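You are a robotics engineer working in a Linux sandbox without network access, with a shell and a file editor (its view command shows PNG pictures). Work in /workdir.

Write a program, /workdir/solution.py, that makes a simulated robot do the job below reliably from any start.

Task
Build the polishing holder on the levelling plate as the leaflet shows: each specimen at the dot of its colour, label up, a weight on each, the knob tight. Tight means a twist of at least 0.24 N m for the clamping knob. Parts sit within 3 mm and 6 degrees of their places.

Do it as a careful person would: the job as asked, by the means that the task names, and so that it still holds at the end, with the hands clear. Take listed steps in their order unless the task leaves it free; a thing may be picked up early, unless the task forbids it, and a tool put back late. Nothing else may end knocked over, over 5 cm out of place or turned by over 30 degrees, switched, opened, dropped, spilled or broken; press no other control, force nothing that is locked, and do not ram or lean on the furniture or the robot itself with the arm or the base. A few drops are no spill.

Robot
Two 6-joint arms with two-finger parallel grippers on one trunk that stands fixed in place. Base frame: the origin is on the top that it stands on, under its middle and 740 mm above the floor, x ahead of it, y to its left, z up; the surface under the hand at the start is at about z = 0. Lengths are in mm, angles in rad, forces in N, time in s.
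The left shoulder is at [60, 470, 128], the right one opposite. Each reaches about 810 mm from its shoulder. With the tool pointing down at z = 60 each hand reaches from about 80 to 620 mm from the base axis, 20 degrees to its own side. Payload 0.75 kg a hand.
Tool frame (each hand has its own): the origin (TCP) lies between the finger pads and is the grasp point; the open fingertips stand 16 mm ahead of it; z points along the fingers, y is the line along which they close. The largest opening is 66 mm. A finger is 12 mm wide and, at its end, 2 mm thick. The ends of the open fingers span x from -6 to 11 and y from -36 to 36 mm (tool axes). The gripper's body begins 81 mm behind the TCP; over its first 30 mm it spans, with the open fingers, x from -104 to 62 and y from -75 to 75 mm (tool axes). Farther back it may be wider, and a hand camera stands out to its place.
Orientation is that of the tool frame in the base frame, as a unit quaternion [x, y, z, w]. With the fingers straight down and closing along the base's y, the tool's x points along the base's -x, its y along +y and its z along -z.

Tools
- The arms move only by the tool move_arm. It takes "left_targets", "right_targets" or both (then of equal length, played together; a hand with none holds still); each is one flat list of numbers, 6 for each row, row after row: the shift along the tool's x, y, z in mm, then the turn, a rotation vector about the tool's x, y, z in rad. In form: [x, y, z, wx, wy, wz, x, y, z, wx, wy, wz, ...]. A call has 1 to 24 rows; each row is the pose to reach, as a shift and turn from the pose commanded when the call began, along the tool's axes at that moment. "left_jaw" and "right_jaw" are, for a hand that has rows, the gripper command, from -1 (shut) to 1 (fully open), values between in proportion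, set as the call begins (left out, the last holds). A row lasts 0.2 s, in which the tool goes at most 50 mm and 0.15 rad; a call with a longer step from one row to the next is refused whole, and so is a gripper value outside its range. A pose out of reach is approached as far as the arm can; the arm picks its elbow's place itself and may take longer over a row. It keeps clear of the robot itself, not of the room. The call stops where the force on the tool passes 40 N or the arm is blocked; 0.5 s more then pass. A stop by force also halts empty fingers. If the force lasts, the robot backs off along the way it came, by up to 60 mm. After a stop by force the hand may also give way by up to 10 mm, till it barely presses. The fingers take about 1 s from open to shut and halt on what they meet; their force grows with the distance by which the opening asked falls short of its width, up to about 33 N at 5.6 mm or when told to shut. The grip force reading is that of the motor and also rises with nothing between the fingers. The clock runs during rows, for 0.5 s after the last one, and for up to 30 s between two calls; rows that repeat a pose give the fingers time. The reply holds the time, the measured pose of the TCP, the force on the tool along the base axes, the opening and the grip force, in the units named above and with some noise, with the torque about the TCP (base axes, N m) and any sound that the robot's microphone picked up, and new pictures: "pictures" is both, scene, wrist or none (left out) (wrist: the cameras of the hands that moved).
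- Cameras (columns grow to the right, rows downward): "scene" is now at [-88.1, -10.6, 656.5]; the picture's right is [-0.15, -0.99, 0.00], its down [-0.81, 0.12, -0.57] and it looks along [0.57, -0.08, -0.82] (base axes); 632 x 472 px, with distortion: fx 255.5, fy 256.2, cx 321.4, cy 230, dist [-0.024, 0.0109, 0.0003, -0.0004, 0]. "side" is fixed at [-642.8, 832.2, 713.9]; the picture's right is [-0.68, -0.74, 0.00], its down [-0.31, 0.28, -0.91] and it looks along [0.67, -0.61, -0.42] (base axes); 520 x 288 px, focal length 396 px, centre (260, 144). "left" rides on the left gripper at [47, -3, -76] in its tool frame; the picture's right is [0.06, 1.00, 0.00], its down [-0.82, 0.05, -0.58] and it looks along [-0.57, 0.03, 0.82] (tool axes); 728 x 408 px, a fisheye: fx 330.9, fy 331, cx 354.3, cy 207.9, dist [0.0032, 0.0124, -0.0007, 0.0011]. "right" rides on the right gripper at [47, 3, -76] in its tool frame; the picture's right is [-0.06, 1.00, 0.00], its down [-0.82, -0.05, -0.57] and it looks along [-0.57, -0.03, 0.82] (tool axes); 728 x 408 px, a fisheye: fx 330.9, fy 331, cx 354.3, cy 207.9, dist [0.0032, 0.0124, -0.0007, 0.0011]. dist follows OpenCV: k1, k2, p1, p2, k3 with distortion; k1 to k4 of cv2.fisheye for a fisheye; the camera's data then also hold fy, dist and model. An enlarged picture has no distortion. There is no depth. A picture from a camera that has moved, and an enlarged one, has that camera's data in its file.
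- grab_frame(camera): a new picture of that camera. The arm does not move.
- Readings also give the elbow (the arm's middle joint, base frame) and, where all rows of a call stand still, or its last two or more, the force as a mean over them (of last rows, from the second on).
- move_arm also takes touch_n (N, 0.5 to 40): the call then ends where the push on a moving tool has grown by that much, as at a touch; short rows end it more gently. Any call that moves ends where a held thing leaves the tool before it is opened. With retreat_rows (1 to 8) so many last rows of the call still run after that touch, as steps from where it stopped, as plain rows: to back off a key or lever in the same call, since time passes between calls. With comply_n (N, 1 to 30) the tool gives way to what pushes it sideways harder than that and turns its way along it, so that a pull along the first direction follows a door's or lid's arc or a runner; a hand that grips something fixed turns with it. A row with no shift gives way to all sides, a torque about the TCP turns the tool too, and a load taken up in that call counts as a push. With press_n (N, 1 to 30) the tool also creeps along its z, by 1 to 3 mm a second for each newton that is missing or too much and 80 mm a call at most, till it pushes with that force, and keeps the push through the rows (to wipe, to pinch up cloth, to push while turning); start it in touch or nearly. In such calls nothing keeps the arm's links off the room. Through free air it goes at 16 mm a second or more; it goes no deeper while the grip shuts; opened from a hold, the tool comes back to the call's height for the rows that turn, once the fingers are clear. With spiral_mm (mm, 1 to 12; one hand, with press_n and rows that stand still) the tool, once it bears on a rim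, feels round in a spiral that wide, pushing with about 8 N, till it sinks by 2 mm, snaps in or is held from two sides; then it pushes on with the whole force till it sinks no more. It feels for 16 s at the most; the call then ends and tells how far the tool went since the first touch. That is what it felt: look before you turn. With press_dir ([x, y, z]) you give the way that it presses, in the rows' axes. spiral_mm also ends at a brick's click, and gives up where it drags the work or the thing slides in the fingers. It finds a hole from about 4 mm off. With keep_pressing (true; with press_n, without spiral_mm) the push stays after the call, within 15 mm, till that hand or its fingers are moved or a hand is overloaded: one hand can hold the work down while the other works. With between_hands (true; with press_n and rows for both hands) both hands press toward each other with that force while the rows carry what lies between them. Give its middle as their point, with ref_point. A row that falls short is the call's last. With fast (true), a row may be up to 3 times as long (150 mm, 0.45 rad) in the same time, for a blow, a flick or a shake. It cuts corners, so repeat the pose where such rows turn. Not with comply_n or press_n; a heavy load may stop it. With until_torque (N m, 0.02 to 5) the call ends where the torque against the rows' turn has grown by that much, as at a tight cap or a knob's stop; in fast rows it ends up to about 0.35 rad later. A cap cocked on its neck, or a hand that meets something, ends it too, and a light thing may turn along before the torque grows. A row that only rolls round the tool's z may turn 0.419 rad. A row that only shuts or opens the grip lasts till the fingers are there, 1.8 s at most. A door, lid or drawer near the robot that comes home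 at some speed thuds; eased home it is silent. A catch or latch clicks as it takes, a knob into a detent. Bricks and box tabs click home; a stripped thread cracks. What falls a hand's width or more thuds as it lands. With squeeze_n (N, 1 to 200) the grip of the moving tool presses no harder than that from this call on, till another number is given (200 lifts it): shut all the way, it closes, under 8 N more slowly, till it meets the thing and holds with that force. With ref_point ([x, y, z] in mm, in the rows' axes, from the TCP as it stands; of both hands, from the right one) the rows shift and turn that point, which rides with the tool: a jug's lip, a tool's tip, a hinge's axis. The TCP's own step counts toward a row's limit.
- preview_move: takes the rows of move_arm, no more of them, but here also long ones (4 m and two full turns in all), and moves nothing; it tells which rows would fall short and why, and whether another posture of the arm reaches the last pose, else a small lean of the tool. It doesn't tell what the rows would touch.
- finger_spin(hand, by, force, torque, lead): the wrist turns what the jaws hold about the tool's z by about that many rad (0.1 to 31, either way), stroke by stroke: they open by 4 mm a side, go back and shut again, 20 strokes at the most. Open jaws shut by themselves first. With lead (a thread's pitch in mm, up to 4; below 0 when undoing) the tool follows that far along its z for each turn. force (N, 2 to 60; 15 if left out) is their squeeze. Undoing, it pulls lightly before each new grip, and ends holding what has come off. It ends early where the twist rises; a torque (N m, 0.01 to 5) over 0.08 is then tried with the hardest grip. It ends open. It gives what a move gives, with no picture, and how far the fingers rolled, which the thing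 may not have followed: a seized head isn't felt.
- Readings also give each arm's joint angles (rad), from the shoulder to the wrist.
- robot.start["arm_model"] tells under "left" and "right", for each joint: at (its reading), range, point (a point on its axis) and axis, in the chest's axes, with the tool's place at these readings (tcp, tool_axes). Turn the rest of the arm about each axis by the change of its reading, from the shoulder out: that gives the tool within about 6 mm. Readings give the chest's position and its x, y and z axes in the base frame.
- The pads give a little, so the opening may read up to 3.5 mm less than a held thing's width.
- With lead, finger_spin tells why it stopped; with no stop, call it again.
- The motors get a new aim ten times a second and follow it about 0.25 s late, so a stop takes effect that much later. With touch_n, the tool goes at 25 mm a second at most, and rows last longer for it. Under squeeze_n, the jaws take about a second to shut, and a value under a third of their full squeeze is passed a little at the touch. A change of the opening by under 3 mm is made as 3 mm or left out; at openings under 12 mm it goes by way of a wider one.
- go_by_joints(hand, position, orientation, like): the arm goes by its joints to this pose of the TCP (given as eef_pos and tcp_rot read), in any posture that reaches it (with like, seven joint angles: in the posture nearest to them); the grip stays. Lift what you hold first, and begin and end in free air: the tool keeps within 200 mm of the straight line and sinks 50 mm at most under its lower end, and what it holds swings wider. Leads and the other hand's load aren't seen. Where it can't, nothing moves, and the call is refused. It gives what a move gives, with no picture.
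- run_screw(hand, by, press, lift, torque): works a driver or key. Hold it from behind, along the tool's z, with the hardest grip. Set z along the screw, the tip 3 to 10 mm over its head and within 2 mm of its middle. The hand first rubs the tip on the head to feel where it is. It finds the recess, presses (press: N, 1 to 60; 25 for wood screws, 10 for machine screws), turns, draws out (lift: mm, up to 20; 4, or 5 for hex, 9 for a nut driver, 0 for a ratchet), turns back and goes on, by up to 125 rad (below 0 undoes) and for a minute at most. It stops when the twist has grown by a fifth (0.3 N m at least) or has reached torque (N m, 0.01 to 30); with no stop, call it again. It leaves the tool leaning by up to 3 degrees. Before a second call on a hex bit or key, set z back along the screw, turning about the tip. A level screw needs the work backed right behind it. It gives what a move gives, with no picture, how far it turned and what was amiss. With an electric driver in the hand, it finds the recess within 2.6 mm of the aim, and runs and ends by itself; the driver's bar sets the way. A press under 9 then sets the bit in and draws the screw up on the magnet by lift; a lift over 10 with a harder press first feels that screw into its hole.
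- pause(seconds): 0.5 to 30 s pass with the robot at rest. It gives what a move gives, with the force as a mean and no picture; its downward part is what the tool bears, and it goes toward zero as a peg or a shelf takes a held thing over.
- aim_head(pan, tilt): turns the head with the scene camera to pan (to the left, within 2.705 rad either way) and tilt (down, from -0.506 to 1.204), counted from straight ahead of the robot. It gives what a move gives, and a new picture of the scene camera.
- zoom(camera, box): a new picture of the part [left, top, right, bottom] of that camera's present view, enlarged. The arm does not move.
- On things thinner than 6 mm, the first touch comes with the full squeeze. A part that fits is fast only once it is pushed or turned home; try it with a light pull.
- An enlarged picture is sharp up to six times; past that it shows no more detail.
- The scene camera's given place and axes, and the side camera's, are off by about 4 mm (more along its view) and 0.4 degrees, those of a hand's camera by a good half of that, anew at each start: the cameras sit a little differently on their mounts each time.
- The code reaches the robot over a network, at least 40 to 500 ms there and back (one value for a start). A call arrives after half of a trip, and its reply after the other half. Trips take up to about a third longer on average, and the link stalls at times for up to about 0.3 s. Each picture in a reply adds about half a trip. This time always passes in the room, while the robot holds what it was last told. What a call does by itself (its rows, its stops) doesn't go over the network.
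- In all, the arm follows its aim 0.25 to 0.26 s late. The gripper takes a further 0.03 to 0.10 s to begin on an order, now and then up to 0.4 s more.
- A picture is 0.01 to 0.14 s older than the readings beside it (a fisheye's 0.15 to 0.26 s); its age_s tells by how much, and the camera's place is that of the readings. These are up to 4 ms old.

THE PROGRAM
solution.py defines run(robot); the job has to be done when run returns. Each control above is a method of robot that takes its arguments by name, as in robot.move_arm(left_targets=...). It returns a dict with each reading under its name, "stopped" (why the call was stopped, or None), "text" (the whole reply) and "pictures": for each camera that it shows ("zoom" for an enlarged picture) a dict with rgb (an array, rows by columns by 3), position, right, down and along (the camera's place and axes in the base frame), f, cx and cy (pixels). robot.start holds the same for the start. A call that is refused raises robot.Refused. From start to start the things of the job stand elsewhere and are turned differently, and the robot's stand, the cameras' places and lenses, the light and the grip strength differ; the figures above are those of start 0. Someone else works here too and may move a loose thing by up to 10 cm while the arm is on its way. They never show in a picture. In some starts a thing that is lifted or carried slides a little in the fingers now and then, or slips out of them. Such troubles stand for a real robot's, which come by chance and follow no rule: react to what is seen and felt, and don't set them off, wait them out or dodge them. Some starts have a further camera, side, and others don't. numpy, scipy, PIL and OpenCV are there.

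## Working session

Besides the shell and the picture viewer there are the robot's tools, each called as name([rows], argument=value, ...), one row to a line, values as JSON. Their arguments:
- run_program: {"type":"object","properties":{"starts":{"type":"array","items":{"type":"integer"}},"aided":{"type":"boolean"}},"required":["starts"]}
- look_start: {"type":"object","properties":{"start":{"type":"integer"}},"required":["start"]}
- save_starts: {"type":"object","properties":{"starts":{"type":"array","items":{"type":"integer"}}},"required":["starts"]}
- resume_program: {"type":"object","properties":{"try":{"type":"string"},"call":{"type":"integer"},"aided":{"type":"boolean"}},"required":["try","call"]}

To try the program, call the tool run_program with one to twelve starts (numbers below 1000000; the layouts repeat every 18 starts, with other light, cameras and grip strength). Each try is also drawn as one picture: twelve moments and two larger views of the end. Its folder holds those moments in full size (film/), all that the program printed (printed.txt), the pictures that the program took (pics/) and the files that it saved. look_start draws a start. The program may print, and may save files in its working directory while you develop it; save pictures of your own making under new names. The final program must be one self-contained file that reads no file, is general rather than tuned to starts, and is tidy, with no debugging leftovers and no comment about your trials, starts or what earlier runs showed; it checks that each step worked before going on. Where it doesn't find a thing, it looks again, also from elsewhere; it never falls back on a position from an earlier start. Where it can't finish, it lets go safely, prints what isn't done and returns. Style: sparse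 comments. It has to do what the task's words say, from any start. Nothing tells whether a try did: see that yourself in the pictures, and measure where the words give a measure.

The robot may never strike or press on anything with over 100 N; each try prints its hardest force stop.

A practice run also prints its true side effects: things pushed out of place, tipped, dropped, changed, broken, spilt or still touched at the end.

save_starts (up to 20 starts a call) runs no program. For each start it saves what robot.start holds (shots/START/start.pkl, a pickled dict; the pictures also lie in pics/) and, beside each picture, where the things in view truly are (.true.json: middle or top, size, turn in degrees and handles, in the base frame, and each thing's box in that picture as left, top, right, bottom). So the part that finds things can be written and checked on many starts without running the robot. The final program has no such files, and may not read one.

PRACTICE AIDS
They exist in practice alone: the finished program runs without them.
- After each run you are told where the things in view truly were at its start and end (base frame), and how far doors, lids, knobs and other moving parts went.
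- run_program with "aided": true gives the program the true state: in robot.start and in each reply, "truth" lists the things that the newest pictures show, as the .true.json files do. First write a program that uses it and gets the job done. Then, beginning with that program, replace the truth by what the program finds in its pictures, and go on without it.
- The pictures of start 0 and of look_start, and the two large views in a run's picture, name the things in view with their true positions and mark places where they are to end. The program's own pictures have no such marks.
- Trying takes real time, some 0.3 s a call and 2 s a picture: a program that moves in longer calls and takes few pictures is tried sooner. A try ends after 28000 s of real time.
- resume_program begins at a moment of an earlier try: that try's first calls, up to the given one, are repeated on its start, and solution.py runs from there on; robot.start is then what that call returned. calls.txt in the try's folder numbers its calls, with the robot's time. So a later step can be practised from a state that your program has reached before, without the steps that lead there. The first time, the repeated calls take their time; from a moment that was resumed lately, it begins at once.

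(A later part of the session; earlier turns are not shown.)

```bash
cd /workdir && cat src/e_bench.py src/f_plan.py
```

```text
# ---------------------------------------------------------------- the bench

def stances(*leans):
    """Orientations for pairs of a lean (degrees) and a number of headings."""
    return [about_z(2 * np.pi * k / count) @ about_y(np.radians(lean))
            for lean, count in leans for k in range(count)]


class Kind:
    """What the parts of one sort have in common.

    width is where the fingers take it; pinch is how far up its axis, from its top side and from
    its under side; seat is the height of its middle over the plate when built in; entry is how
    far over the seat it meets what guides it; hover is how far over it it can move sideways.
    """

    def __init__(self, name, shape, colour, width, pinch, seat, entry, hover):
        self.name, self.shape, self.colour, self.width, self.pinch = name, shape, colour, width, pinch
        self.seat, self.entry, self.hover = seat, entry, hover
        self.wide = shape.radius > 50
        self.spins = SIXTHS if self.wide else np.radians(np.arange(0, 360, 15))


SPECIMEN_DISC = Kind("specimen disc", DISC, "white", 32, (7, 7), 12, 57, 85)
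SPACER_RING = Kind("spacer ring", RING, "orange", 34, (3, -3), 30, 33, 60)
GUIDE_DISC = Kind("guide disc", GUIDE, "tan", 32, (6, 6), 47, 21, 50)
CLAMPING_KNOB = Kind("clamping knob", KNOB, "black", 34, (1, 1), 74.5, 4.5, 25)
LOAD_WEIGHT = Kind("load weight", WEIGHT, "yellow", 24, (12, 6), 47, 20, 62)
SPECIMENS = [Kind(colour + " specimen", SPECIMEN, colour, 32, (7.5, -5), 12, 10, 40)
             for colour in ("green", "black", "yellow", "red", "blue", "white")]
DOT_COLOURS = {"green": (60, 165, 95), "black": (45, 48, 52), "yellow": (215, 195, 50),
               "red": (185, 60, 58), "blue": (55, 90, 200), "white": (220, 225, 225)}
SEEN = 0.28
KNOB_HOME = 67.0


class Part:
    def __init__(self, kind):
        self.kind = kind
        self.pose = None
        self.seat = None
        self.tried = []


def levelled(pose):
    """The same round thing, with its y axis level."""
    x, y, _ = pose[:3, 2]
    return frame(about_z(np.arctan2(y, x)) @ about_y(tilt(pose)), pose[:3, 3])


def gaps(points, obstacles):
    """From each point to the nearest of some posed shapes, as far as that is near."""
    least = np.full(len(points), 200.0)
    for shape, pose in obstacles:
        local = local_to(pose, points)
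        if (local ** 2).sum(1).min() < (shape.size + 75) ** 2:
            least = np.minimum(least, shape.distance(local))
    return least


class Bench:
    """Where things are. A built-in part has a seat, its pose on the plate."""

    TABLE = Block(820, 1280, 100), frame(None, (325, 0, -50))
    ROBOT = [(Shape([(0, 0, 56, 0, 48), (0, 0, 44, 0, 110)]), frame()),
             (Shape([(0, 0, 32, 0, 600)]), frame(about_y(-0.33), (0, 0, 90)))] + [
             (Shape([(0, 0, 116, 0, 20), (0, 0, 75, 0, 150)]), frame(None, (60, y, 0)))
             for y in (470, -470)]

    def __init__(self):
        kinds = [SPECIMEN_DISC, *SPECIMENS, SPACER_RING, GUIDE_DISC, CLAMPING_KNOB] + [LOAD_WEIGHT] * 6
        self.parts = [Part(kind) for kind in kinds]
        self.plate = self.mat = None
        self.racks, self.leaflet, self.dots, self.let_downs = [], [], {}, []
        self.guide, self.knob = self.parts[8:10]

    def loose(self):
        return [part for part in self.parts if part.seat is None]

    def exposed(self):
        """The small parts that are built in and not covered yet."""
        parts = self.parts[1:8] if self.guide.seat is None else self.parts[9:]
        return [part for part in parts if part.seat is not None]

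    def place_of(self, part):
        return part.pose if part.seat is None else self.plate @ part.seat

    def things(self, *but):
        """The plate and the parts, as posed shapes."""
        return [(PLATE, self.plate)] + [(part.kind.shape, self.place_of(part)) for part in self.parts
                                        if part not in but and self.place_of(part) is not None]

    def obstacles(self, *but):
        return [self.TABLE, self.mat] + self.ROBOT + self.racks + self.leaflet + self.things(*but)

    def top(self):
        """The highest built-in disc, else the plate."""
        discs = [(part.kind.shape, self.place_of(part)) for part in self.parts
                 if part.kind.wide and part.seat is not None]
        return discs[-1] if discs else (PLATE, self.plate)

    def landmarks(self):
        """The top disc with the weights in it, and what else on the holder may hide them."""
        top = self.top()
        built = self.things(*self.loose())
        return ([top] + [thing for thing in built if thing[0] is WEIGHT],
                [thing for thing in built if thing[0] not in (top[0], WEIGHT)])

    def seats(self, kind):
        """The free places for a kind; the holes of the top disc say exactly where."""
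        if kind in SPECIMENS:
            angles = [self.dots[kind.colour]]
        elif kind is LOAD_WEIGHT:
            angles = SIXTHS
        else:
            return [shifted(self.plate, UP * kind.seat)]
        holes = apply(self.top()[1], around(PITCH_RADIUS, np.array(angles)))
        holes[:, 2] = self.plate[2, 3] + kind.seat
        taken = [self.place_of(part)[:3, 3] for part in self.parts if part.seat is not None]
        return [frame(self.plate[:3, :3], hole) for hole in holes
                if norm(taken - hole, axis=1).min() > 10]

    def gap_under(self, shape, pose):
        """How far the shape could sink onto the table, the mat or the holder."""
        points = apply(pose, shape.skin)
        ground = np.zeros(len(points))
        for base, place in (self.mat, (PLATE, self.plate), self.top()):
            top = place[2, 3] + base.level
            under = np.c_[points[:, :2], np.full(len(points), top - 3)]
            ground[base.distance(local_to(place, under)) < 0] = top
        return (points[:, 2] - ground).min()

    def rested(self, view, shape, pose):
        """Moves the pose along the line of sight till the shape rests on something."""
        way = pose[:3, 3] - view.eye
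        for _ in range(2):
            pose = shifted(pose, -way / min(way[2], -0.2 * norm(way)) * self.gap_under(shape, pose))
        return pose

    def read_dots(self, view):
        colours = np.array([view.typical(apply(self.plate, around(3, SIXTHS) + dot)) * view.gain
                            for dot in around(DOT_RADIUS, SIXTHS)])
        wanted = np.array(list(DOT_COLOURS.values()))
        misfit = norm(np.log(wanted[:, None]) - np.log(colours), axis=2)
        self.dots = dict(zip(DOT_COLOURS, SIXTHS[linear_sum_assignment(misfit)[1]]))

    def find_fixtures(self, view):
        """The mat and the leaflet behind it."""
        stroke = 4 * view.scale(self.plate[:3, 3])
        edge = np.vstack([patch[:, 0] for patch in view.patches("mat", stroke)
                          if cv2.contourArea(patch) > 80 * stroke ** 2])
        edge = view.on_level(edge, MAT_HEIGHT)[:, :2].astype(np.float32)
        middle, sides, degrees = cv2.minAreaRect(edge[norm(edge - self.plate[:2, 3], axis=1) < 480])
        self.mat = Block(*sides, 2 * MAT_HEIGHT), frame(about_z(np.radians(degrees)), (*middle, 0))
        self.racks, self.leaflet = [], []
        for patch in view.patches("white", 1)[:3]:
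            foot = view.on_level(patch[:, 0], 0)
            front = foot[foot[:, 0] < foot[:, 0].min() + 25]
            if np.ptp(front[:, 1]) > 200 and front[:, 0].min() > self.plate[0, 3]:
                pose = frame(about_y(0.47), (np.median(front[:, 0]) - 8, front[:, 1].mean(), 0))
                board = Block(30, np.ptp(front[:, 1]) + 30, 700), pose @ frame(None, (15, 0, 0))
                self.leaflet.append(board)

    def find_racks(self, view, close_up):
        """Finds the racks on the mat; close_up gives an enlarged view of some points."""
        mat, place = self.mat
        beside = np.ones_like(view.free)
        view.blank(beside, apply(place, mat.skin))
        view.mask("grey")[beside > 0] = 0
        view.blank(view.mask("grey"), apply(self.plate, PLATE.skin))
        guesses = [spun(shifted(place, UP * MAT_HEIGHT), spin) for spin in (0, np.pi / 2)]
        for _ in range(4):
            fit = match(view, RACK, guesses, mat.half.max(), (3, 0.01, 0.1), colour="grey")
            pose = self.rested(view, RACK, fit.pose)
            near = close_up(apply(pose, RACK.skin * (4, 1.4, 1)))
            for shape, known in self.racks:
                near.blank(near.mask("grey"), apply(known, shape.skin))
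            fit = locate(near, RACK, pose, 40, (2, 0.01, 0.1), colour="grey")
            if fit.support > 0.2:
                self.racks.append((RACK, self.rested(near, RACK, fit.pose)))
            view.blank(view.mask("grey"), apply(fit.pose, RACK.skin))

    def detect(self, view):
        """The loose parts that the view shows, as (kind, fit)."""
        kinds = list(dict.fromkeys(part.kind for part in self.loose()))
        built = [(part.kind.shape, self.place_of(part)) for part in self.parts
                 if part.seat is not None and not part.kind.wide]
        stroke = 2.5 * view.f / view.eye[2]
        found = []
        for colour in dict.fromkeys(kind.colour for kind in kinds):
            patches = cv2.drawContours(np.zeros_like(view.free), view.patches(colour, stroke), -1, 1, -1)
            for shape, pose in built + self.racks * (colour == "black"):
                view.blank(patches, apply(pose, shape.skin))
            for _ in range(14):
                _, depth, _, pixel = cv2.minMaxLoc(cv2.distanceTransform(patches, cv2.DIST_L2, 5))
                if depth < 2 * stroke:
                    break
                spot = view.on_level(pixel, 20)
                fits = [(kind, self.identify(view, kind, spot)) for kind in kinds
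                        if kind.colour == colour and 0.35 < depth / view.scale(spot) / kind.shape.radius < 2.1
                        and self.open_table(view, spot)]
                for kind, fit in fits if colour == "black" else ():
                    insert = apply(fit.pose, around(5.2, np.arange(20) * np.pi / 10, kind.shape.level))
                    fit.support *= 1 if (view.fill(insert, "yellow") > 0.2) == (kind is CLAMPING_KNOB) else 0.7
                kind, fit = max(fits, key=lambda pair: pair[1].support, default=(None, Fit(None)))
                if fit.support > SEEN and view.share(apply(fit.pose, kind.shape.skin)) > 0.7:
                    found.append((kind, Fit(self.rested(view, kind.shape, fit.pose), fit.support)))
                    view.blank(patches, apply(fit.pose, kind.shape.skin))
                if fits:
                    cv2.circle(patches, pixel, int(depth) + 2, 0, -1)
                else:
                    cv2.floodFill(patches, None, pixel, 0)
        return found

    def open_table(self, view, spot):
        """Whether the spot is on the table, and not behind the robot or the leaflet."""
        table, pose = self.TABLE
        return ((spot - view.eye) @ view.pose[:3, 2] > 0
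                and (abs(local_to(pose, spot)) < table.half)[:2].all()
                and unhidden(spot[None], view.eye, self.ROBOT + self.leaflet, -8)[0])

    def identify(self, view, kind, spot):
        """The best fit of a kind at the spot. It takes good evidence to call a part propped up."""
        shape = kind.shape

        def attempt(rotations, sway):
            guesses = [self.rested(view, shape, frame(r, spot - r @ shape.bulk)) for r in rotations]
            return match(view, shape, guesses, 0.4 * shape.radius + 10, (8, sway, 0.3),
                         self.racks, kind.colour)

        if kind.wide:
            fit = attempt([about_z(spin) for spin in SIXTHS / 6], 0.25)
        else:
            fit = attempt(stances((0, 1), (90, 14), (180, 1)), 0.05)
            if fit.support < 0.7:
                propped = attempt(stances((25, 8), (60, 10), (120, 10), (155, 8)), 0.25)
                fit = propped if propped.support > fit.support + 0.06 else fit
            fit.pose = levelled(self.righted(view, kind, fit.pose))
        return fit

    def righted(self, view, kind, pose):
        """Tells a part's top from its bottom where its outline does not."""
        over = pose @ frame(about_y(np.pi))
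        if kind in SPECIMENS:
            near, far = (pose, over) if local_to(pose, view.eye)[2] > 0 else (over, pose)
            return near if view.labelled(near) else far
        return over if kind is SPACER_RING and pose[2, 2] < 0 else pose

    def credit(self, fit):
        """A sighting counts less far from the mat, and where an earlier one came to nothing."""
        spot = fit.pose[:3, 3]
        let_downs = sum(norm(spot - other) < 25 for other in self.let_downs)
        return fit.support - 0.001 * gaps(spot[None], [self.mat])[0] - 0.1 * let_downs

    def take_stock(self, sightings):
        """Gives each loose part the best free sighting of its kind, or else of its colour."""
        for part in self.loose():
            part.pose = None
        sightings = sorted((pair for pair in sightings if self.credit(pair[1]) > 0.18),
                           key=lambda pair: -self.credit(pair[1]))
        for key in (lambda kind: kind, lambda kind: kind.colour):
            for kind, fit in sightings:
                waiting = [part for part in self.loose() if part.pose is None
                           and key(part.kind) == key(kind) and part.kind.wide == kind.wide]
                if waiting and all(norm(fit.pose[:3, 3] - pose[:3, 3]) > 17 for _, pose in self.things()):
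                    waiting[0].pose = fit.pose

    def sits(self, view, part, goal):
        """The part's pose, if the view shows it sitting at the goal."""
        kind = part.kind
        fit = locate(view, kind.shape, goal, 10, (6, 0.08, 0.1), self.things(part), kind.colour)
        toward, off = unit(view.eye - goal[:3, 3]), (fit.pose - goal)[:3, 3]
        trace("check", kind.name, np.r_[off, norm(np.cross(off, toward)), off @ toward, np.degrees(tilt(fit.pose))], fit.support)
        good = norm(np.cross(off, toward)) < 2.8 and -8 < off @ toward < 5 and tilt(fit.pose) < 0.1
        if good and fit.support > SEEN and (kind not in SPECIMENS or view.labelled(fit.pose)):
            return fit.pose
        return None

    def seat(self, part, goal, seen):
        """Notes the part as built in; a disc has some play on the post."""
        askew = wrap(heading(seen) - heading(self.plate), np.pi / 3) * part.kind.wide
        part.seat = frame(about_z(askew), local_to(self.plate, goal[:3, 3]))


# ---------------------------------------------------------------- planning

DOWN = np.diag([-1.0, 1.0, -1.0])
LEANS = sorted({sign * lean for lean in (0, 12, 24, 36, 44, 52, 70, 90, 110, 128, 136, 144, 156, 168, 180)
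                for sign in (-1, 1)} - {-180})
SPARE_TO_TAKE, SPARE_TO_LEAVE, APPROACH = 10.0, 6.0, 65.0
REGRASP_COST = 5.0


def grip(kind, lean, spin):
    """The tool's pose on a part, leaning from the part's axis by so many degrees."""
    pad = np.array([0.0 if kind is CLAMPING_KNOB else 3.0, 0.0, 10.0])
    pinch = frame(about_z(spin) @ about_y(np.radians(lean)), UP * kind.pinch[abs(lean) > 90])
    return pinch @ frame(DOWN, -DOWN @ pad)


def backed(tool, distance):
    return shifted(tool, -distance * tool[:3, 2])


class Planner:
    """Chooses the hand and the grip for a part, and a stop on the way where one grip won't do.

    A way is a hand with a grip. A table gives, for each way that works at a pose of the part,
    its cost and the pose of the part, turned about its axis as suits that way best.
    """

    def __init__(self, hands, bench, part):
        self.bench, self.part, self.kind = bench, part, part.kind
        wide = self.kind.wide
        self.ways = [(hand, lean, spin) for hand in hands for lean in LEANS
                     for spin in (SIXTHS[:3] / 3 if wide else (0.0,)) if not wide or abs(lean) <= 36]
        self.goal = self.table(bench.seats(self.kind), "build")
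        self.stops = None

    def table(self, poses, purpose):
        kind, obstacles = self.kind, self.bench.obstacles(self.part)
        gripper = Gripper(kind.width + (SPARE_TO_LEAVE if purpose == "build" else SPARE_TO_TAKE))
        poses = [spun(pose, spin) for pose in poses for spin in kind.spins]
        table = {}
        for way in self.ways:
            hand, lean, spin = way
            if purpose == "build" and kind is CLAMPING_KNOB and lean:
                continue
            held = grip(kind, lean, spin)
            options = [(self.strain(hand, pose @ held, purpose), pose) for pose in poses]
            for cost, pose in sorted(options, key=lambda option: option[0]):
                least = table.get(way, (np.inf,))[0]
                if cost >= least:
                    break
                cost += self.crowding(gripper, pose @ held, obstacles)
                if cost < least:
                    table[way] = cost, pose
        return table

    def strain(self, hand, tool, purpose):
        """What it costs the arm to work with this pose of the tool."""
        if tool[2, 2] > -0.5 or abs(tool[2, 1]) > 0.6:
            return np.inf
        q = hand.joints(tool)
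        above = [shifted(tool, UP * (self.kind.hover if purpose == "build" else 45))]
        above += [backed(tool, APPROACH)] * (purpose != "build")
        room = hand.chain.room(q)
        room = min(room, min(hand.chain.room(hand.joints(pose)) for pose in above) + 0.1) if room > 0 else 0
        if room < 0.1:
            return np.inf
        cost = (5 * max(0.5 - room, 0)) ** 2 + 0.04 * (q[3] ** 2 + q[5] ** 2)
        cost += 4 * (1 + tool[2, 2]) + 4 * tool[2, 1] ** 2
        if purpose == "take":
            cost += 0.03 * norm(q - hand.read) ** 2
            cost += 2 * sum(norm(difference(tool, tried)[3:]) < 0.4 for tried in self.part.tried)
        if purpose == "build" and not self.kind.wide:
            cost += (max(local_to(tool, self.bench.top()[1][:3, 3])[0] + 10, 0) / 40) ** 2
        return cost

    @staticmethod
    def crowding(gripper, tool, obstacles):
        """What it costs to come so near to other things; nearness to what is below counts less."""
        poses = tool, shifted(tool, UP * 8), backed(tool, 30)
        points = np.vstack([apply(pose, gripper.points) for pose in poses])
        plain, *others = (gaps(points, obstacles).reshape(3, -1) - gripper.margins).min(1)
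        if min(plain, *others) < -3:
            return np.inf
        return (max(3 - plain, 0) / 1.5) ** 2 + (max(11 - min(others), 0) / 6) ** 2

    def choose(self, taking):
        """The way to take the part, its pose at the end of that move, and whether that is its seat."""
        routes = {way: (cost, pose, True) for way, (cost, pose) in self.goal.items()}

        def cheapest(table):
            return min(((table[way][0] + routes[way][0], way) for way in table if way in routes),
                       key=lambda pair: pair[0], default=(np.inf, None))

        if cheapest(taking)[0] > REGRASP_COST + 1:
            self.stops = self.stops or [self.table([pose], "stop") for pose in self.free_places()]
            for stop in self.stops * 2:
                rest = cheapest(stop)[0] + REGRASP_COST
                for way, (cost, pose) in stop.items():
                    if cost + rest < routes.get(way, (np.inf,))[0]:
                        routes[way] = cost + rest, pose, False
        cost, way = cheapest(taking)
        if way is None:
            raise Failed(f"no way to take the {self.kind.name}")
        trace("plan", self.kind.name, way[0].side, way[1], cost, taking[way][0], routes[way])
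        return way, *routes[way][1:]

    def free_places(self, upright=False):
        """Poses in which the part can rest in the open, upright or lying."""
        bench, shape = self.bench, self.kind.shape
        mat, place = bench.mat
        spots = np.mgrid[130:470:20, -330:331:20, 8:9].reshape(3, -1).T.astype(float)
        edge = abs(abs(local_to(place, spots))[:, :2] - mat.half[:2]).min(1)
        room = gaps(spots, bench.ROBOT + bench.racks + bench.leaflet + bench.things(self.part))
        room = np.minimum(room - shape.size, 60) * (edge > shape.size + 8) - 0.03 * abs(spots[:, 1])
        chosen = []
        for spot in spots[np.argsort(-room)[:(room > 15).sum()]]:
            if all(norm(spot - other) > 110 for other in chosen):
                chosen.append(spot)
        rotations = stances((0, 1)) * (upright or self.kind is not LOAD_WEIGHT)
        if not self.kind.wide and (upright or self.kind is LOAD_WEIGHT or tilt(self.part.pose) > 0.8):
            rotations += stances((90, 8))
        poses = [frame(rotation, spot) for spot in chosen[:6] for rotation in rotations]
        return [shifted(pose, -UP * bench.gap_under(shape, pose)) for pose in poses]
```

```bash
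cd /workdir && cat src/g_hand.py
```

```text
# ---------------------------------------------------------------- head and hands

STROKE = 2.6
TIGHT = 0.33


def box_around(point, half):
    return np.asarray(point) + Block(*2 * np.array(half)).skin


def eased(path, effort):
    """Resamples a path, one step for each unit of effort, with a gentle start and end."""
    along = np.r_[0, np.cumsum(np.asarray(effort) + 1e-6)]
    count = int(along[-1] + 2.5)
    speed = np.minimum(np.minimum(np.arange(count) + 0.7, count - np.arange(count) - 0.5), 2.5)
    marks = along[-1] * np.cumsum(speed) / speed.sum()
    return np.array([np.interp(marks, along, column) for column in np.transpose(path)]).T


class Head:
    """The scene camera; fix sets its mount right."""

    def __init__(self, link):
        self.link, self.fix, self.gain, self.picture = link, np.eye(4), 1.0, None

    def aim(self, pan, down):
        self.picture = self.link.call("aim_head", pan=pan, tilt=down)["pictures"]["scene"]

    def look(self, points):
        """An enlarged view of the points, without what the arms hide."""
        whole = View(self.picture, camera_pose(self.picture) @ self.fix)
        pixels, size = whole.project(points), np.array([whole.width, whole.height])
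        corner = np.clip(pixels.min(0), 0, size - 40)
        box = [int(v) for v in (*corner, *np.clip(pixels.max(0), corner + 39, size))]
        picture = self.link.call("zoom", camera="scene", box=box)["pictures"]["zoom"]
        view = View(picture, camera_pose(picture) @ self.fix, self.gain)
        for arm in self.link.arms:
            gripper = Gripper(arm.width)
            view.cover(apply(arm.pose, gripper.points), np.maximum(gripper.margins, 6))
            view.cover(arm.chain.links(arm.read)[4:], [35] * 12)
            if arm.part and arm.pose[2, 3] > 250:
                view.cover([(arm.pose @ arm.hold)[:3, 3]], [arm.part.kind.shape.size + 8])
        return view


class Hand(Arm):
    """An arm with its gripper and camera. hold is the pose of the held part in the tool frame."""

    def __init__(self, link, side, bench, head):
        super().__init__(link, side)
        self.bench, self.head, self.gain = bench, head, 1.0
        self.part = self.hold = self.way = self.taken_from = None
        self.spread, self.idling = OPENING, [0.06]
        self.home = frame(DOWN, self.chain.shoulder + (240, 0, 170))

    def play(self, rows, **options):
        done = super().play(rows, **options)
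        if self.part and self.width < self.part.kind.width - 8:
            raise Failed(f"the {self.part.kind.name} has slipped from the fingers")
        return done

    def jaw(self, opening):
        self.spread = opening or self.spread
        return {self.side + "_jaw": float(np.clip(2 * opening / OPENING - 1, -1, 1))}

    def set_opening(self, opening):
        self.send([self.command], **self.jaw(opening))

    def glide(self, *poses, pace=18.0, **options):
        """Goes along straight lines, at so many millimetres a row."""
        path, effort = [self.read], []
        for start, end in zip((self.pose,) + poses, poses):
            step = difference(end, start)
            path += [self.joints(advanced(start, step * k / 6)) for k in range(1, 7)]
            effort += [max(norm(step[:3]) / pace, norm(step[3:]) / 0.1) / 6] * 6
        self.follow(eased(path, effort), **options)

    def settle(self, tool):
        """Goes to a pose for a grip, and corrects till it is there."""
        for _ in range(4):
            if (abs(local_to(tool, self.pose[:3, 3])) < (1.8, 1.2, 1.6)).all():
                break
            self.glide(tool, pace=9)

    def raised(self, pose, height):
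        """Joint angles above a pose, drawn in as far as the arm's reach demands."""
        pose = shifted(pose, UP * max(height - pose[2, 3], 0))
        inward = unit((self.chain.shoulder - pose[:3, 3]) * (1, 1, 0))
        options = [self.joints(shifted(pose, inward * step)) for step in range(0, 200, 10)]
        q = next((q for q in options if q[2] - self.chain.bend > 0.4), options[-1])
        return np.clip(q, *(self.chain.limits + (0.05, -0.05)).T)

    def room_along(self, tools):
        """By how much a path passes things, less a margin that shrinks toward its ends."""
        gripper = Gripper(max(self.width, 44))
        points, margins = gripper.points, gripper.margins
        if self.part:
            points = np.vstack([points, apply(self.hold, self.part.kind.shape.skin)])
            margins = np.pad(margins, (0, len(points) - len(margins)))
        obstacles = self.bench.obstacles(self.part)
        room = np.array([(gaps(apply(tool, points), obstacles) - margins).min() for tool in tools])
        spots = np.array([tool[:3, 3] for tool in tools])
        ends = [room[end] + 0.25 * norm(spots - spots[end], axis=1) for end in (0, -1)]
        return (room - np.minimum(np.minimum(*ends) - 4, 28)).min()

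    def travel(self, pose, **options):
        """Goes by the joints to a pose, rising as far as it takes to pass over things."""
        best = None
        for height in (0, 130, 160, 200, 250, 310):
            corners = self.read, self.raised(self.pose, height), self.raised(pose, height), self.joints(pose)
            path = np.vstack([np.linspace(a, b, 8) for a, b in zip(corners, corners[1:])])
            tools = [self.pose_at(q) for q in path]
            room = self.room_along(tools) if self.bench.mat else 0.0
            if best is None or room > best[0] + 2:
                best = room, path, tools
            if room >= 0:
                break
        room, path, tools = best
        trace("travel", self.side, room, height)
        steps = [difference(b, a) for a, b in zip(tools, tools[1:])]
        self.follow(eased(path, [max(norm(s[:3]) / 36, norm(s[3:]) / 0.125) for s in steps]), **options)

    def park(self):
        if norm(difference(self.pose, self.home)[:3]) > 45:
            self.travel(self.home)

    def vantage(self, point, distance, roll=0.0):
        """A pose from which the camera looks at a point, or None if there is none."""
        x, y, _ = point - self.chain.shoulder
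        for lean in (0.15, 0.35, 0.0, 0.55, -0.2, -0.45):
            tool = frame(about_z(np.arctan2(y, x)) @ about_y(-lean) @ DOWN @ about_z(roll))
            tool = shifted(tool, point - apply(tool @ self.mount, UP * distance))
            if (self.chain.room(self.joints(tool)) > 0.25
                    and Planner.crowding(Gripper(OPENING), tool, self.bench.obstacles()) == 0):
                return tool
        return None

    def snap(self):
        picture = self.link.call("zoom", camera=self.side, box=[150, 0, 558, 408])["pictures"]["zoom"]
        return View(picture, self.pose @ self.mount, self.gain, 0.6)

    def look(self, view=None):
        """The camera's view, without the fingers."""
        view = view or self.snap()
        view.place(self.pose @ self.mount)
        for finger in Gripper(self.width).fingers:
            view.blank(view.free, apply(self.pose, finger))
        return view

    def calibrate(self):
        """Learns where the camera sits from the fingertips, and where the hand is from the plate."""
        shifts, plate = [], self.bench.plate
        nominal = self.mount
        for roll, opening, distance in ((0.0, 30, 250), (0.9, 50, 230), (-0.9, 40, 220), (0.0, 34, 200)):
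            pose = self.vantage(plate[:3, 3], distance, roll)
            if pose is None:
                continue
            self.travel(pose, **self.jaw(opening))
            view = self.snap()
            fit = locate(view, Gripper(self.width), self.pose, 5, (4, 0.002, 0.002))
            if fit.support > 0.5:
                shifts.append((inv(fit.pose) @ view.pose - nominal)[:3, 3])
                self.mount = shifted(nominal, np.mean(shifts, 0))
            view = self.look(view)
            fit = locate(view, PLATE, plate, 45, (25, 0.15, 0.15), spins=(-0.1, -0.05, 0, 0.05, 0.1))
            if fit.support > 0.45:
                self.correct(plate @ inv(fit.pose) @ self.pose)
                self.gain = mat_gain(view, fit.pose)
        if not shifts or np.isscalar(self.gain):
            raise Failed(f"the {self.side} camera does not find its fingers and the plate")

    def find(self, part):
        """Takes a close look at a part and at what is around it."""
        bench, view, kind = self.bench, self.look(), part.kind
        fit = bench.identify(view, kind, apply(part.pose, kind.shape.bulk))
        if fit.support < 0.35:
            raise Failed(f"the {kind.name} is not where it was")
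        gap = bench.gap_under(kind.shape, fit.pose)
        gap *= 0.7 * (abs(gap) < 9)
        self.error[8] -= gap
        view.place(self.pose @ self.mount)
        shift = fit.pose[:3, 3] - UP * gap - part.pose[:3, 3]
        part.pose = shifted(fit.pose, -UP * gap)
        for other in bench.loose():
            if other is not part and other.pose is not None and norm((other.pose - part.pose)[:3, 3]) < 110:
                shape, guess = other.kind.shape, shifted(other.pose, shift * (norm(shift) < 8))
                fit = locate(view, shape, guess, 8, (4, 0.05, 0.1), bench.racks, other.kind.colour)
                if fit.support > 0.5 and view.share(apply(fit.pose, shape.skin)) > 0.7:
                    other.pose = fit.pose

    def take(self, part, pose, held):
        """Grips the part, which lies at that pose, and lifts it."""
        kind = part.kind
        self.glide(backed(pose @ held, 24))
        others = self.bench.racks + self.bench.things(part)
        fit = locate(self.look(), kind.shape, pose, 8, (5, 0.05, 0.05), others, kind.colour)
        if fit.support < SEEN:
            raise Failed(f"the {kind.name} has moved")
        part.pose, tool = fit.pose, fit.pose @ held
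        self.glide(backed(tool, 16), backed(tool, 1), pace=6)
        self.settle(tool)
        trace("take", kind.name, tool, self.pose)
        self.hold = inv(self.pose) @ part.pose
        self.set_opening(0)
        if not -6 < self.width - kind.width < 2.5:
            raise Failed(f"the fingers missed the {kind.name}")
        self.part, self.taken_from = part, part.pose
        self.drag.forget()
        self.glide(shifted(tool, UP * 48), pace=9)

    def measure_hold(self, view):
        kind, pose = self.part.kind, self.pose @ self.hold
        fit = locate(view, kind.shape, pose, 5, (3, 0.1, 0.1))
        if fit.support < 0.5:
            pivots = [self.pose @ frame(about_y(angle), UP * 10) @ frame(None, UP * -10) @ self.hold
                      for angle in np.linspace(-0.6, 0.6, 9)]
            guesses = [shifted(pivot, UP * -drop) for pivot in pivots for drop in (0, 4, 8)]
            wider = match(view, kind.shape, guesses, 10, (5, 0.15, 0.15))
            fit = wider if wider.support > fit.support + 0.05 else fit
        if fit.support < SEEN:
            raise Failed(f"the {kind.name} is not seen in the fingers")
        self.hold = inv(self.pose) @ fit.pose

    def sight(self):
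        """Measures where the hand and what it holds are, against the top of the stack."""
        view, held = self.look(), []
        if self.part:
            self.measure_hold(view)
            held = [(self.part.kind.shape, self.pose @ self.hold)]
        if self.part and self.part.kind.wide:
            shape, pose = held[0]
            fit = locate(self.head.look(box_around(pose[:3, 3], (100, 100, 15))), shape, pose, 14, (8, 0.04, 0.04))
            true_pose = fit.pose @ inv(self.hold)
        else:
            marks, others = self.bench.landmarks()
            pose = marks[0][1]
            fit = locate(view, Group(marks), pose, 14, (8, 0.04, 0.04), others + held, spins=(-0.04, 0, 0.04))
            true_pose = pose @ inv(fit.pose) @ self.pose
        if fit.support < SEEN:
            raise Failed("the holder is not where it was")
        trace("sight", difference(true_pose, self.pose), fit.support, self.hold)
        self.correct(true_pose)
        view.place(self.pose @ self.mount)
        return view

    def tool_for(self, goal, height):
        return shifted(goal, UP * height) @ inv(self.hold)

    def miss(self, goal):
        """How far the foot of the held part is from its place at the goal."""
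        foot = UP * self.part.kind.shape.solids[:, 3].min()
        return apply(self.pose @ self.hold, foot) - apply(goal, foot)

    def line_up(self, goal):
        """Brings the held part to just above what it goes into."""
        height = self.part.kind.entry + 6
        over = max(self.miss(goal)[2], height)
        self.glide(self.tool_for(goal, over), self.tool_for(goal, height), pace=9)
        self.sight()
        for _ in range(7):
            askew = norm(difference(self.pose @ self.hold, goal)[3:])
            if norm(self.miss(goal)[:2]) < 0.55 and askew < 0.015:
                break
            self.follow([self.joints(self.tool_for(goal, height))])
        trace("lined", self.miss(goal), askew)

    def lower(self, goal):
        """Lowers the held part to its goal; false if it stays up on something."""
        aim = self.miss(goal)[2]
        while aim > -2 and self.miss(goal)[2] - aim < 8:
            aim = max(aim - 16, -2)
            self.glide(self.tool_for(goal, aim), pace=4, free=False)
            trace("lower", aim, self.miss(goal))
        return self.miss(goal)[2] < 3.5

    def let_go(self, rise):
        """Opens the fingers a little and draws them straight up."""
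        self.set_opening(self.part.kind.width + SPARE_TO_LEAVE)
        self.part = None
        self.drag.forget()
        self.glide(shifted(self.pose, UP * rise), pace=10)

    def set_down(self, pose):
        part = self.part
        self.travel(self.tool_for(pose, 40))
        with suppress(Failed):
            self.measure_hold(self.look())
        self.glide(self.tool_for(pose, 12), pace=9)
        self.lower(shifted(pose, UP * -2))
        part.pose = levelled(pose) if not part.kind.wide else pose
        self.let_go(45)

    def build_in(self, goal):
        part, kind = self.part, self.part.kind
        self.travel(self.tool_for(goal, kind.hover))
        self.sight()
        for offset in ((0, 0, 0), (0, 0, 0), *around(1.3, SIXTHS[::2])):
            self.line_up(shifted(goal, offset))
            if self.lower(shifted(goal, offset)):
                break
        else:
            raise Failed(f"the {kind.name} does not go in")
        if kind is CLAMPING_KNOB:
            self.stroke()
        self.let_go(max(kind.hover, 45))
        part.pose = goal

    def stroke(self):
        """Turns the gripped knob as far as the wrist goes; true once it is tight."""
        for _ in range(6):
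            if self.rolled > STROKE - 0.1 or self.roll(STROKE - self.rolled, 0.12, until_torque=0.12):
                self.idling.append(self.twist)
                return False
            for _ in range(9):
                self.roll(0.04)
                trace("twist", self.twist, np.median(self.idling), self.rolled)
                if self.twist > np.median(self.idling) + TIGHT:
                    return True
        raise Failed("the clamping knob turns unevenly")

    def tighten(self):
        """Runs the knob down stroke by stroke, and looks at its height after each."""
        bench, knob, held = self.bench, self.bench.knob, grip(CLAMPING_KNOB, 0, 0)
        opening, tight = CLAMPING_KNOB.width + SPARE_TO_TAKE, False

        def tool():
            place = bench.place_of(knob)
            return spun(place, heading(self.pose @ inv(held)) - heading(place)) @ held

        self.travel(backed(tool(), 30), **self.jaw(opening))
        for _ in range(12):
            if not tight:
                self.roll(-STROKE - self.rolled)
            place = bench.place_of(knob)
            fit = locate(self.sight(), KNOB, place, 6, (4, 0.05, 0.05), bench.things(knob))
            *off, height = local_to(bench.plate, fit.pose[:3, 3])
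            trace("knob", np.r_[off, height - KNOB_HOME], fit.support, self.twist)
            if fit.support < SEEN or norm(off) > 3.5:
                raise Failed("the clamping knob is not on its stud")
            knob.seat = frame(None, UP * max(height, KNOB_HOME))
            if tight:
                break
            self.settle(tool())
            self.set_opening(0)
            tight = self.stroke()
            self.set_opening(opening)
        self.glide(shifted(self.pose, UP * 45), pace=10)
        if not tight or height > KNOB_HOME + 2.5:
            raise Failed("the clamping knob does not come down tight")
```

```bash
cd /workdir && cat src/h_job.py src/z_trace.py build.py resume.py x1.py
```

```text
# ---------------------------------------------------------------- the job

class Job:
    def __init__(self, robot):
        self.link, self.bench = Link(robot), Bench()
        self.head = Head(self.link)
        self.hands = [Hand(self.link, side, self.bench, self.head) for side in ("left", "right")]
        self.ready = self.tight = False
        self.last_hand = self.last_part = None

    def park(self, but=None):
        for hand in self.hands:
            if hand is not but:
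                hand.park()

    def find_plate(self):
        """Returns a close view of the plate, its fit in that, and where that puts it on the mat."""
        self.park()
        for pan, down in ((0.0, 1.1), (0.25, 0.95), (-0.25, 0.95)):
            if pan or self.head.picture is None:
                self.head.aim(pan, down)
            view = self.head.look(box_around((300, 0, 0), (300, 520, 0)))
            guesses = [frame(None, (x, 0, PLATE_HEIGHT)) for x in range(120, 480, 20)]
            fits = [match(view, PLATE, [guess], 350, (10, 0.02, 1)) for guess in guesses]
            fits = [fit for fit in fits if abs(fit.pose[2, 3] - PLATE_HEIGHT) < 25]
            for fit in sorted(fits, key=lambda fit: -fit.support)[:4]:
                near = self.head.look(box_around(fit.pose[:3, 3], (125, 125, 10)))
                fit = locate(near, PLATE, fit.pose, 20, (15, 0.05, 0.2), spins=SIXTHS / 6)
                if fit.support > 0.4:
                    middle = near.on_level(near.project(fit.pose[:3, 3]), PLATE_HEIGHT)
                    return near, fit, frame(about_z(heading(fit.pose)), middle)
        raise Failed("the levelling plate is not seen")

    def get_bearings(self):
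        """The plate lies level on the mat; that sets the scene camera right, and then the arms."""
        bench, head = self.bench, self.head
        near, fit, bench.plate = self.find_plate()
        head.fix = head.fix @ inv(near.pose) @ bench.plate @ inv(fit.pose) @ near.pose
        head.gain = near.gain = mat_gain(near, fit.pose)
        near.place(bench.plate @ inv(fit.pose) @ near.pose)
        bench.read_dots(near)
        view = head.look(box_around(bench.plate[:3, 3] + (90, 0, 0), (270, 440, 20)))
        bench.find_fixtures(view)
        bench.find_racks(view, head.look)
        self.survey()
        for hand in self.hands[::-1]:
            self.park(but=hand)
            hand.calibrate()
        self.ready = True

    def survey(self):
        """Looks over the table for the loose parts, and farther out if any is missing."""
        bench, sightings = self.bench, []
        self.park()
        near = [(x, y) for x in (135, 395) for y in (-310, -20, 270)]
        far = [(x, y) for x in (60, 330, 600) for y in (-500, 480)] + [(600, -170), (600, 160)]
        for spots in (near, far):
            for x, y in spots:
                sightings += bench.detect(self.head.look(box_around((x, y, 25), (165, 200, 25))))
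            bench.take_stock(sightings)
            if all(part.pose is not None for part in bench.loose()):
                break
        trace("survey", [(part.kind.name, part.pose) for part in bench.loose()])
        return sightings

    def search(self, part):
        """Looks for a missing part again, then with the hands' cameras."""
        sightings = self.survey()
        for hand, side in zip(self.hands, (1, -1)):
            for x, y in [(x, y) for y in (0, 170, 340, 510) for x in (120, 290, 460)]:
                pose = hand.vantage(np.array([x, side * y, 0.0]), 300)
                if part.pose is None and pose is not None:
                    self.park(but=hand)
                    hand.travel(pose, **hand.jaw(OPENING))
                    sightings += self.bench.detect(hand.look())
                    self.bench.take_stock(sightings)
        if part.pose is None:
            raise Failed(f"the {part.kind.name} is not seen")

    def move(self, part):
        """Takes the part to its seat, or to a place from which it can get there."""
        planner, looked = Planner(self.hands, self.bench, part), []
        for _ in range(4):
            taking = planner.table([part.pose], "take")
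            way, goal, final = planner.choose(taking)
            hand, pose, held = way[0], taking[way][1], grip(part.kind, *way[1:])
            start = backed(pose @ held, APPROACH)
            if hand in looked and norm(difference(start, hand.pose)[3:]) < 0.45:
                break
            self.park(but=hand)
            hand.travel(start, **hand.jaw(part.kind.width + SPARE_TO_TAKE))
            if len(looked) == 2 and hand in looked:
                break
            hand.find(part)
            looked.append(hand)
        part.tried.append(pose @ held)
        self.last_hand, hand.way = hand, way
        hand.take(part, pose, held)
        if final:
            hand.build_in(goal)
            self.check(hand, part, goal)
        else:
            hand.set_down(goal)
        part.tried.pop()

    def view_holder(self):
        self.park()
        return self.head.look(box_around(self.bench.plate[:3, 3] + 35 * UP, (100, 100, 35)))

    def view_holder_closely(self):
        for hand in self.hands:
            pose = hand.vantage(self.bench.plate[:3, 3] + 30 * UP, 210)
            if pose is not None:
                self.park(but=hand)
                hand.travel(pose, **hand.jaw(OPENING))
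                return hand.sight()
        raise Failed("the holder is out of reach")

    def check(self, hand, part, goal):
        """Looks whether the part sits in its place, if need be with both cameras."""
        bench, kind = self.bench, part.kind
        pose = None if kind.wide else bench.sits(hand.sight(), part, goal)
        if pose is None:
            pose = bench.sits(self.view_holder(), part, goal)
        if pose is None:
            raise Failed(f"the {kind.name} does not sit right")
        bench.seat(part, goal, pose)

    def audit(self):
        """Looks whether the uncovered parts still sit; those that don't count as loose again."""
        bench = self.bench
        amiss = [part for part in bench.exposed() if not (part is bench.knob and self.tight)]
        for look in (self.view_holder, self.view_holder_closely):
            if amiss:
                view = look()
                amiss = [part for part in amiss if bench.sits(view, part, bench.place_of(part)) is None]
        for part in amiss:
            part.seat = part.pose = None
        return not amiss

    def put_down(self, hand):
        """Sets what the hand holds on a free place, or else back where it was."""
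        planner = Planner([hand], self.bench, hand.part)
        tables = [planner.table([pose], "stop") for pose in planner.free_places(upright=True)]
        options = [table[hand.way] for table in tables if hand.way in table]
        hand.set_down(min(options, key=lambda option: option[0], default=(0, hand.taken_from))[1])

    def draw_back(self):
        """Raises the hands; one that has lost its part opens first."""
        for hand in self.hands:
            if hand.part and hand.width < hand.part.kind.width - 8:
                hand.part = None
            if not hand.part and hand.width < hand.spread - 3:
                hand.set_opening(hand.spread)
            if hand.pose[2, 3] < 170:
                hand.glide(shifted(hand.pose, UP * min(190 - hand.pose[2, 3], 70)), pace=10)

    def recover(self):
        """Frees the hands and looks at everything anew."""
        bench, part = self.bench, self.last_part
        self.draw_back()
        if not self.ready:
            return
        pose = self.find_plate()[2]
        askew = wrap(heading(pose) - heading(bench.plate), np.pi / 3)
        trace("plate", (pose - bench.plate)[:3, 3], askew)
        if norm((pose - bench.plate)[:3, 3]) > 2.5 or abs(askew) > 0.03:
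            bench.plate = frame(about_z(heading(bench.plate) + askew), pose[:3, 3])
        self.audit()
        if part is not None and part.seat is None and all(hand.part is None for hand in self.hands):
            view = self.view_holder()
            for goal in bench.seats(part.kind):
                seen = bench.sits(view, part, goal)
                if seen is not None:
                    bench.seat(part, goal, seen)
        self.survey()
        for hand in self.hands:
            if hand.part:
                self.put_down(hand)

    def next_part(self):
        """The next part by the leaflet; of the weights, those that are not upright go first."""
        loose = self.bench.loose()
        alike = [part for part in loose if part.kind is loose[0].kind and part.pose is not None]
        return max(alike, key=lambda part: round(tilt(part.pose)), default=loose[0])

    def step(self):
        """Does what comes next; true when nothing is left."""
        bench = self.bench
        if not self.ready:
            self.get_bearings()
        elif bench.knob.seat is not None and not self.tight:
            self.park(but=self.last_hand)
            self.last_hand.tighten()
            self.tight = True
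        else:
            part = self.last_part = self.next_part() if bench.loose() else None
            if (part is None or part.kind is SPACER_RING) and not self.audit():
                raise Failed("a part has left its place")
            if part is None:
                return True
            if part.pose is None:
                self.search(part)
            bench.let_downs.append(part.pose[:3, 3])
            self.move(part)
            bench.let_downs.pop()
        return False

    def finish(self):
        """Lets go, takes the hands away and tells what is left."""
        for hand in self.hands:
            with suppress(*TROUBLES):
                self.draw_back()
                if hand.part:
                    self.put_down(hand)
        for hand in self.hands:
            with suppress(*TROUBLES):
                hand.park()
        left = [f"{part.kind.name} not in place" for part in self.bench.loose()]
        left += ["knob not tight"] * (not self.tight)
        print("Not done: " + ", ".join(left) if left else "The holder is built.")

    def run(self):
        troubles = 0
        for _ in range(80):
            try:
                if troubles:
                    self.recover()
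                if self.step():
                    break
                troubles = 0
            except TROUBLES as trouble:
                print(f"Trouble: {trouble}")
                trace("trouble", repr(trouble), traceback.format_exc())
                troubles += 1
                if troubles == 8:
                    break
        self.finish()


def run(robot):
    Job(robot).run()


import pickle, traceback, time, io, copy
TRACE = []
STATES = {}
COUNT = [0]
NAMES = {id(globals()[n]): n for n in "PLATE DISC GUIDE SPECIMEN RING KNOB WEIGHT RACK".split()}
def trace(*items):
    if items[0] == "call":
        COUNT[0] += 1
        r = items[3]
        a = {k: (v if not k.endswith("targets") else len(v) // 6) for k, v in items[2].items()}
        items = items[:2] + (a, {k: v for k, v in r.items() if k != "pictures"})
    TRACE.append((COUNT[0],) + items)
_match, _init = match, View.__init__
def match(view, shape, guesses, reach, slack, others=(), colour=None):
    fit = _match(view, shape, guesses, reach, slack, others, colour)
    import sys
    f = sys._getframe(1)
    while f.f_code.co_name in ("locate", "attempt", "<listcomp>"): f = f.f_back
    trace("fit", f.f_code.co_name, view.number, view.pose, NAMES.get(id(shape.members[0][0] if isinstance(shape, Group) else shape)) or 2 * shape.sides[1][0][1], fit.pose.copy(), fit.support,
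          [(NAMES[id(s)], p) for s, p in others if id(s) in NAMES])
    return fit
def _numbered(self, *a, **k):
    self.number = COUNT[0]
    _init(self, *a, **k)
View.__init__ = _numbered
def _shared():
    d = {n: v for n, v in globals().items() if isinstance(v, (type, Kind, Shape, Block)) and not n.startswith("_")}
    d.update({k.name: k for k in SPECIMENS})
    return d
def dump_state(job):
    ids = {id(v): n for n, v in _shared().items()}
    ids[id(job.link.robot)] = "robot"
    if job.head.picture: ids[id(job.head.picture["rgb"])] = "rgb"
    out = io.BytesIO()
    p = pickle.Pickler(out); p.persistent_id = lambda o: ids.get(id(o)); p.dump(job)
    STATES[COUNT[0]] = out.getvalue()
def load_state(data, robot):
    d = dict(_shared(), robot=robot, rgb=np.zeros((472, 632, 3), np.uint8))
    u = pickle.Unpickler(io.BytesIO(data)); u.persistent_load = d.get
    return u.load()
def _saving(name):
    plain = getattr(Job, name)
    def method(self):
        dump_state(self); trace("state", name)
        return plain(self)
    setattr(Job, name, method)
_saving("step"); _saving("recover")
RESUME = None
def run(robot):
    try:
        if RESUME:
            COUNT[0] = RESUME[0]
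            job = load_state(RESUME[1], robot)
            if RESUME[2] == "recover": job.recover()
        else:
            job = Job(robot)
        job.run()
    except BaseException:
        print(traceback.format_exc()[-900:])
    pickle.dump(TRACE, open("trace.pkl", "wb"))
    pickle.dump(STATES, open("states.pkl", "wb"))
import glob,sys,re
parts=[open(f).read() for f in sorted(glob.glob('/workdir/src/[a-y]_*.py'))]
src=''.join(parts)
if len(sys.argv)>1 and sys.argv[1]=='final':
    src=re.sub(r'^\s*trace\(.*\n','',src,flags=re.M).rstrip()+'\n'
else:
    src+=open('/workdir/src/z_trace.py').read()
    for f in sys.argv[1:]: src+=open(f).read()
open('/workdir/solution.py','w').write(src)
# resume.py RUN CALL [extra.py] : builds solution.py to go on from the last saved state at or before CALL
import sys,glob,pickle,os
d=glob.glob(f'/workdir/runs/{sys.argv[1]}*')[0]; S=pickle.load(open(d+'/states.pkl','rb')); T=pickle.load(open(d+'/trace.pkl','rb'))
n=max(k for k in S if k<=int(sys.argv[2])); what=[t[2] for t in T if t[1]=='state' and t[0]==n][-1]
open('/tmp/res.py','w').write(f'RESUME = ({n}, {S[n]!r}, {what!r})\n')
os.system('python3 /workdir/build.py /tmp/res.py '+' '.join(sys.argv[3:])); print(os.path.basename(d),'call',n,what)
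def _sync(self, pose):
    q = self.chain.joints(pose)
    self.link.call("go_by_joints", hand=self.side, position=pose[:3,3].tolist(), orientation=Rotation.from_matrix(pose[:3,:3]).as_quat().tolist(), like=np.insert(q, 2, 0).tolist())
    self.command = pose
def _exp(self, goal):
    np.set_printoptions(suppress=True, precision=1, linewidth=200)
    self.travel(self.tool_for(goal, 45)); self.sight()
    out = unit((self.pose[:3,3]-self.chain.shoulder)*(1,1,0)); B = np.array([out, np.cross(UP,out), UP])
    def m(h): return B @ self.miss(goal) - UP*h
    def line(h):
        for _ in range(7):
            self.follow([self.joints(self.tool_for(goal, h))])
            if norm(self.miss(goal)[:2]) < 0.55: break
    for name in ("steps", "slow", "sync", "steps", "joints"):
        if name == "sync":
            q0 = self.read; c0 = self.link.call("pause", seconds=0.5)["clock"]; _sync(self, self.command); print("sync moved", (self.read-q0)*1000, "lag", (self.read-self.chain.joints(self.command))*1000, self.link.call("pause", seconds=0.5)["clock"]-c0); continue
        E = []
        for rep in range(3 if name != "slow" else 6):
            self.glide(self.tool_for(goal, 45)); line(40)
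            if name == "slow":
                self.glide(self.tool_for(goal, 35), pace=1, free=False); E.append(m(35))
                self.glide(self.tool_for(goal, 30), pace=1, free=False); E.append(m(30))
            for h in np.arange(37.5, 19, -2.5) if name != "slow" else ():
                q = self.joints(self.tool_for(goal, h))
                if name == "steps": self.follow([q])
                else:
                    before = self.read; slope = np.sign(q-before)*self.chain.friction(q)
                    _sync(self, self.chain.pose(q + self.drag.lead(slope))); self.drag.learn(slope, q-self.read, self.read-before)
                E.append(m(h))
        E = np.array(E); print(name, "sd", E.std(0).round(2).tolist(), "mean", E.mean(0)); print(" radial", E[:,0]); print(" tang", E[:,1]); print(" z", E[:,2])
    raise SystemExit
Hand.build_in = _exp
```

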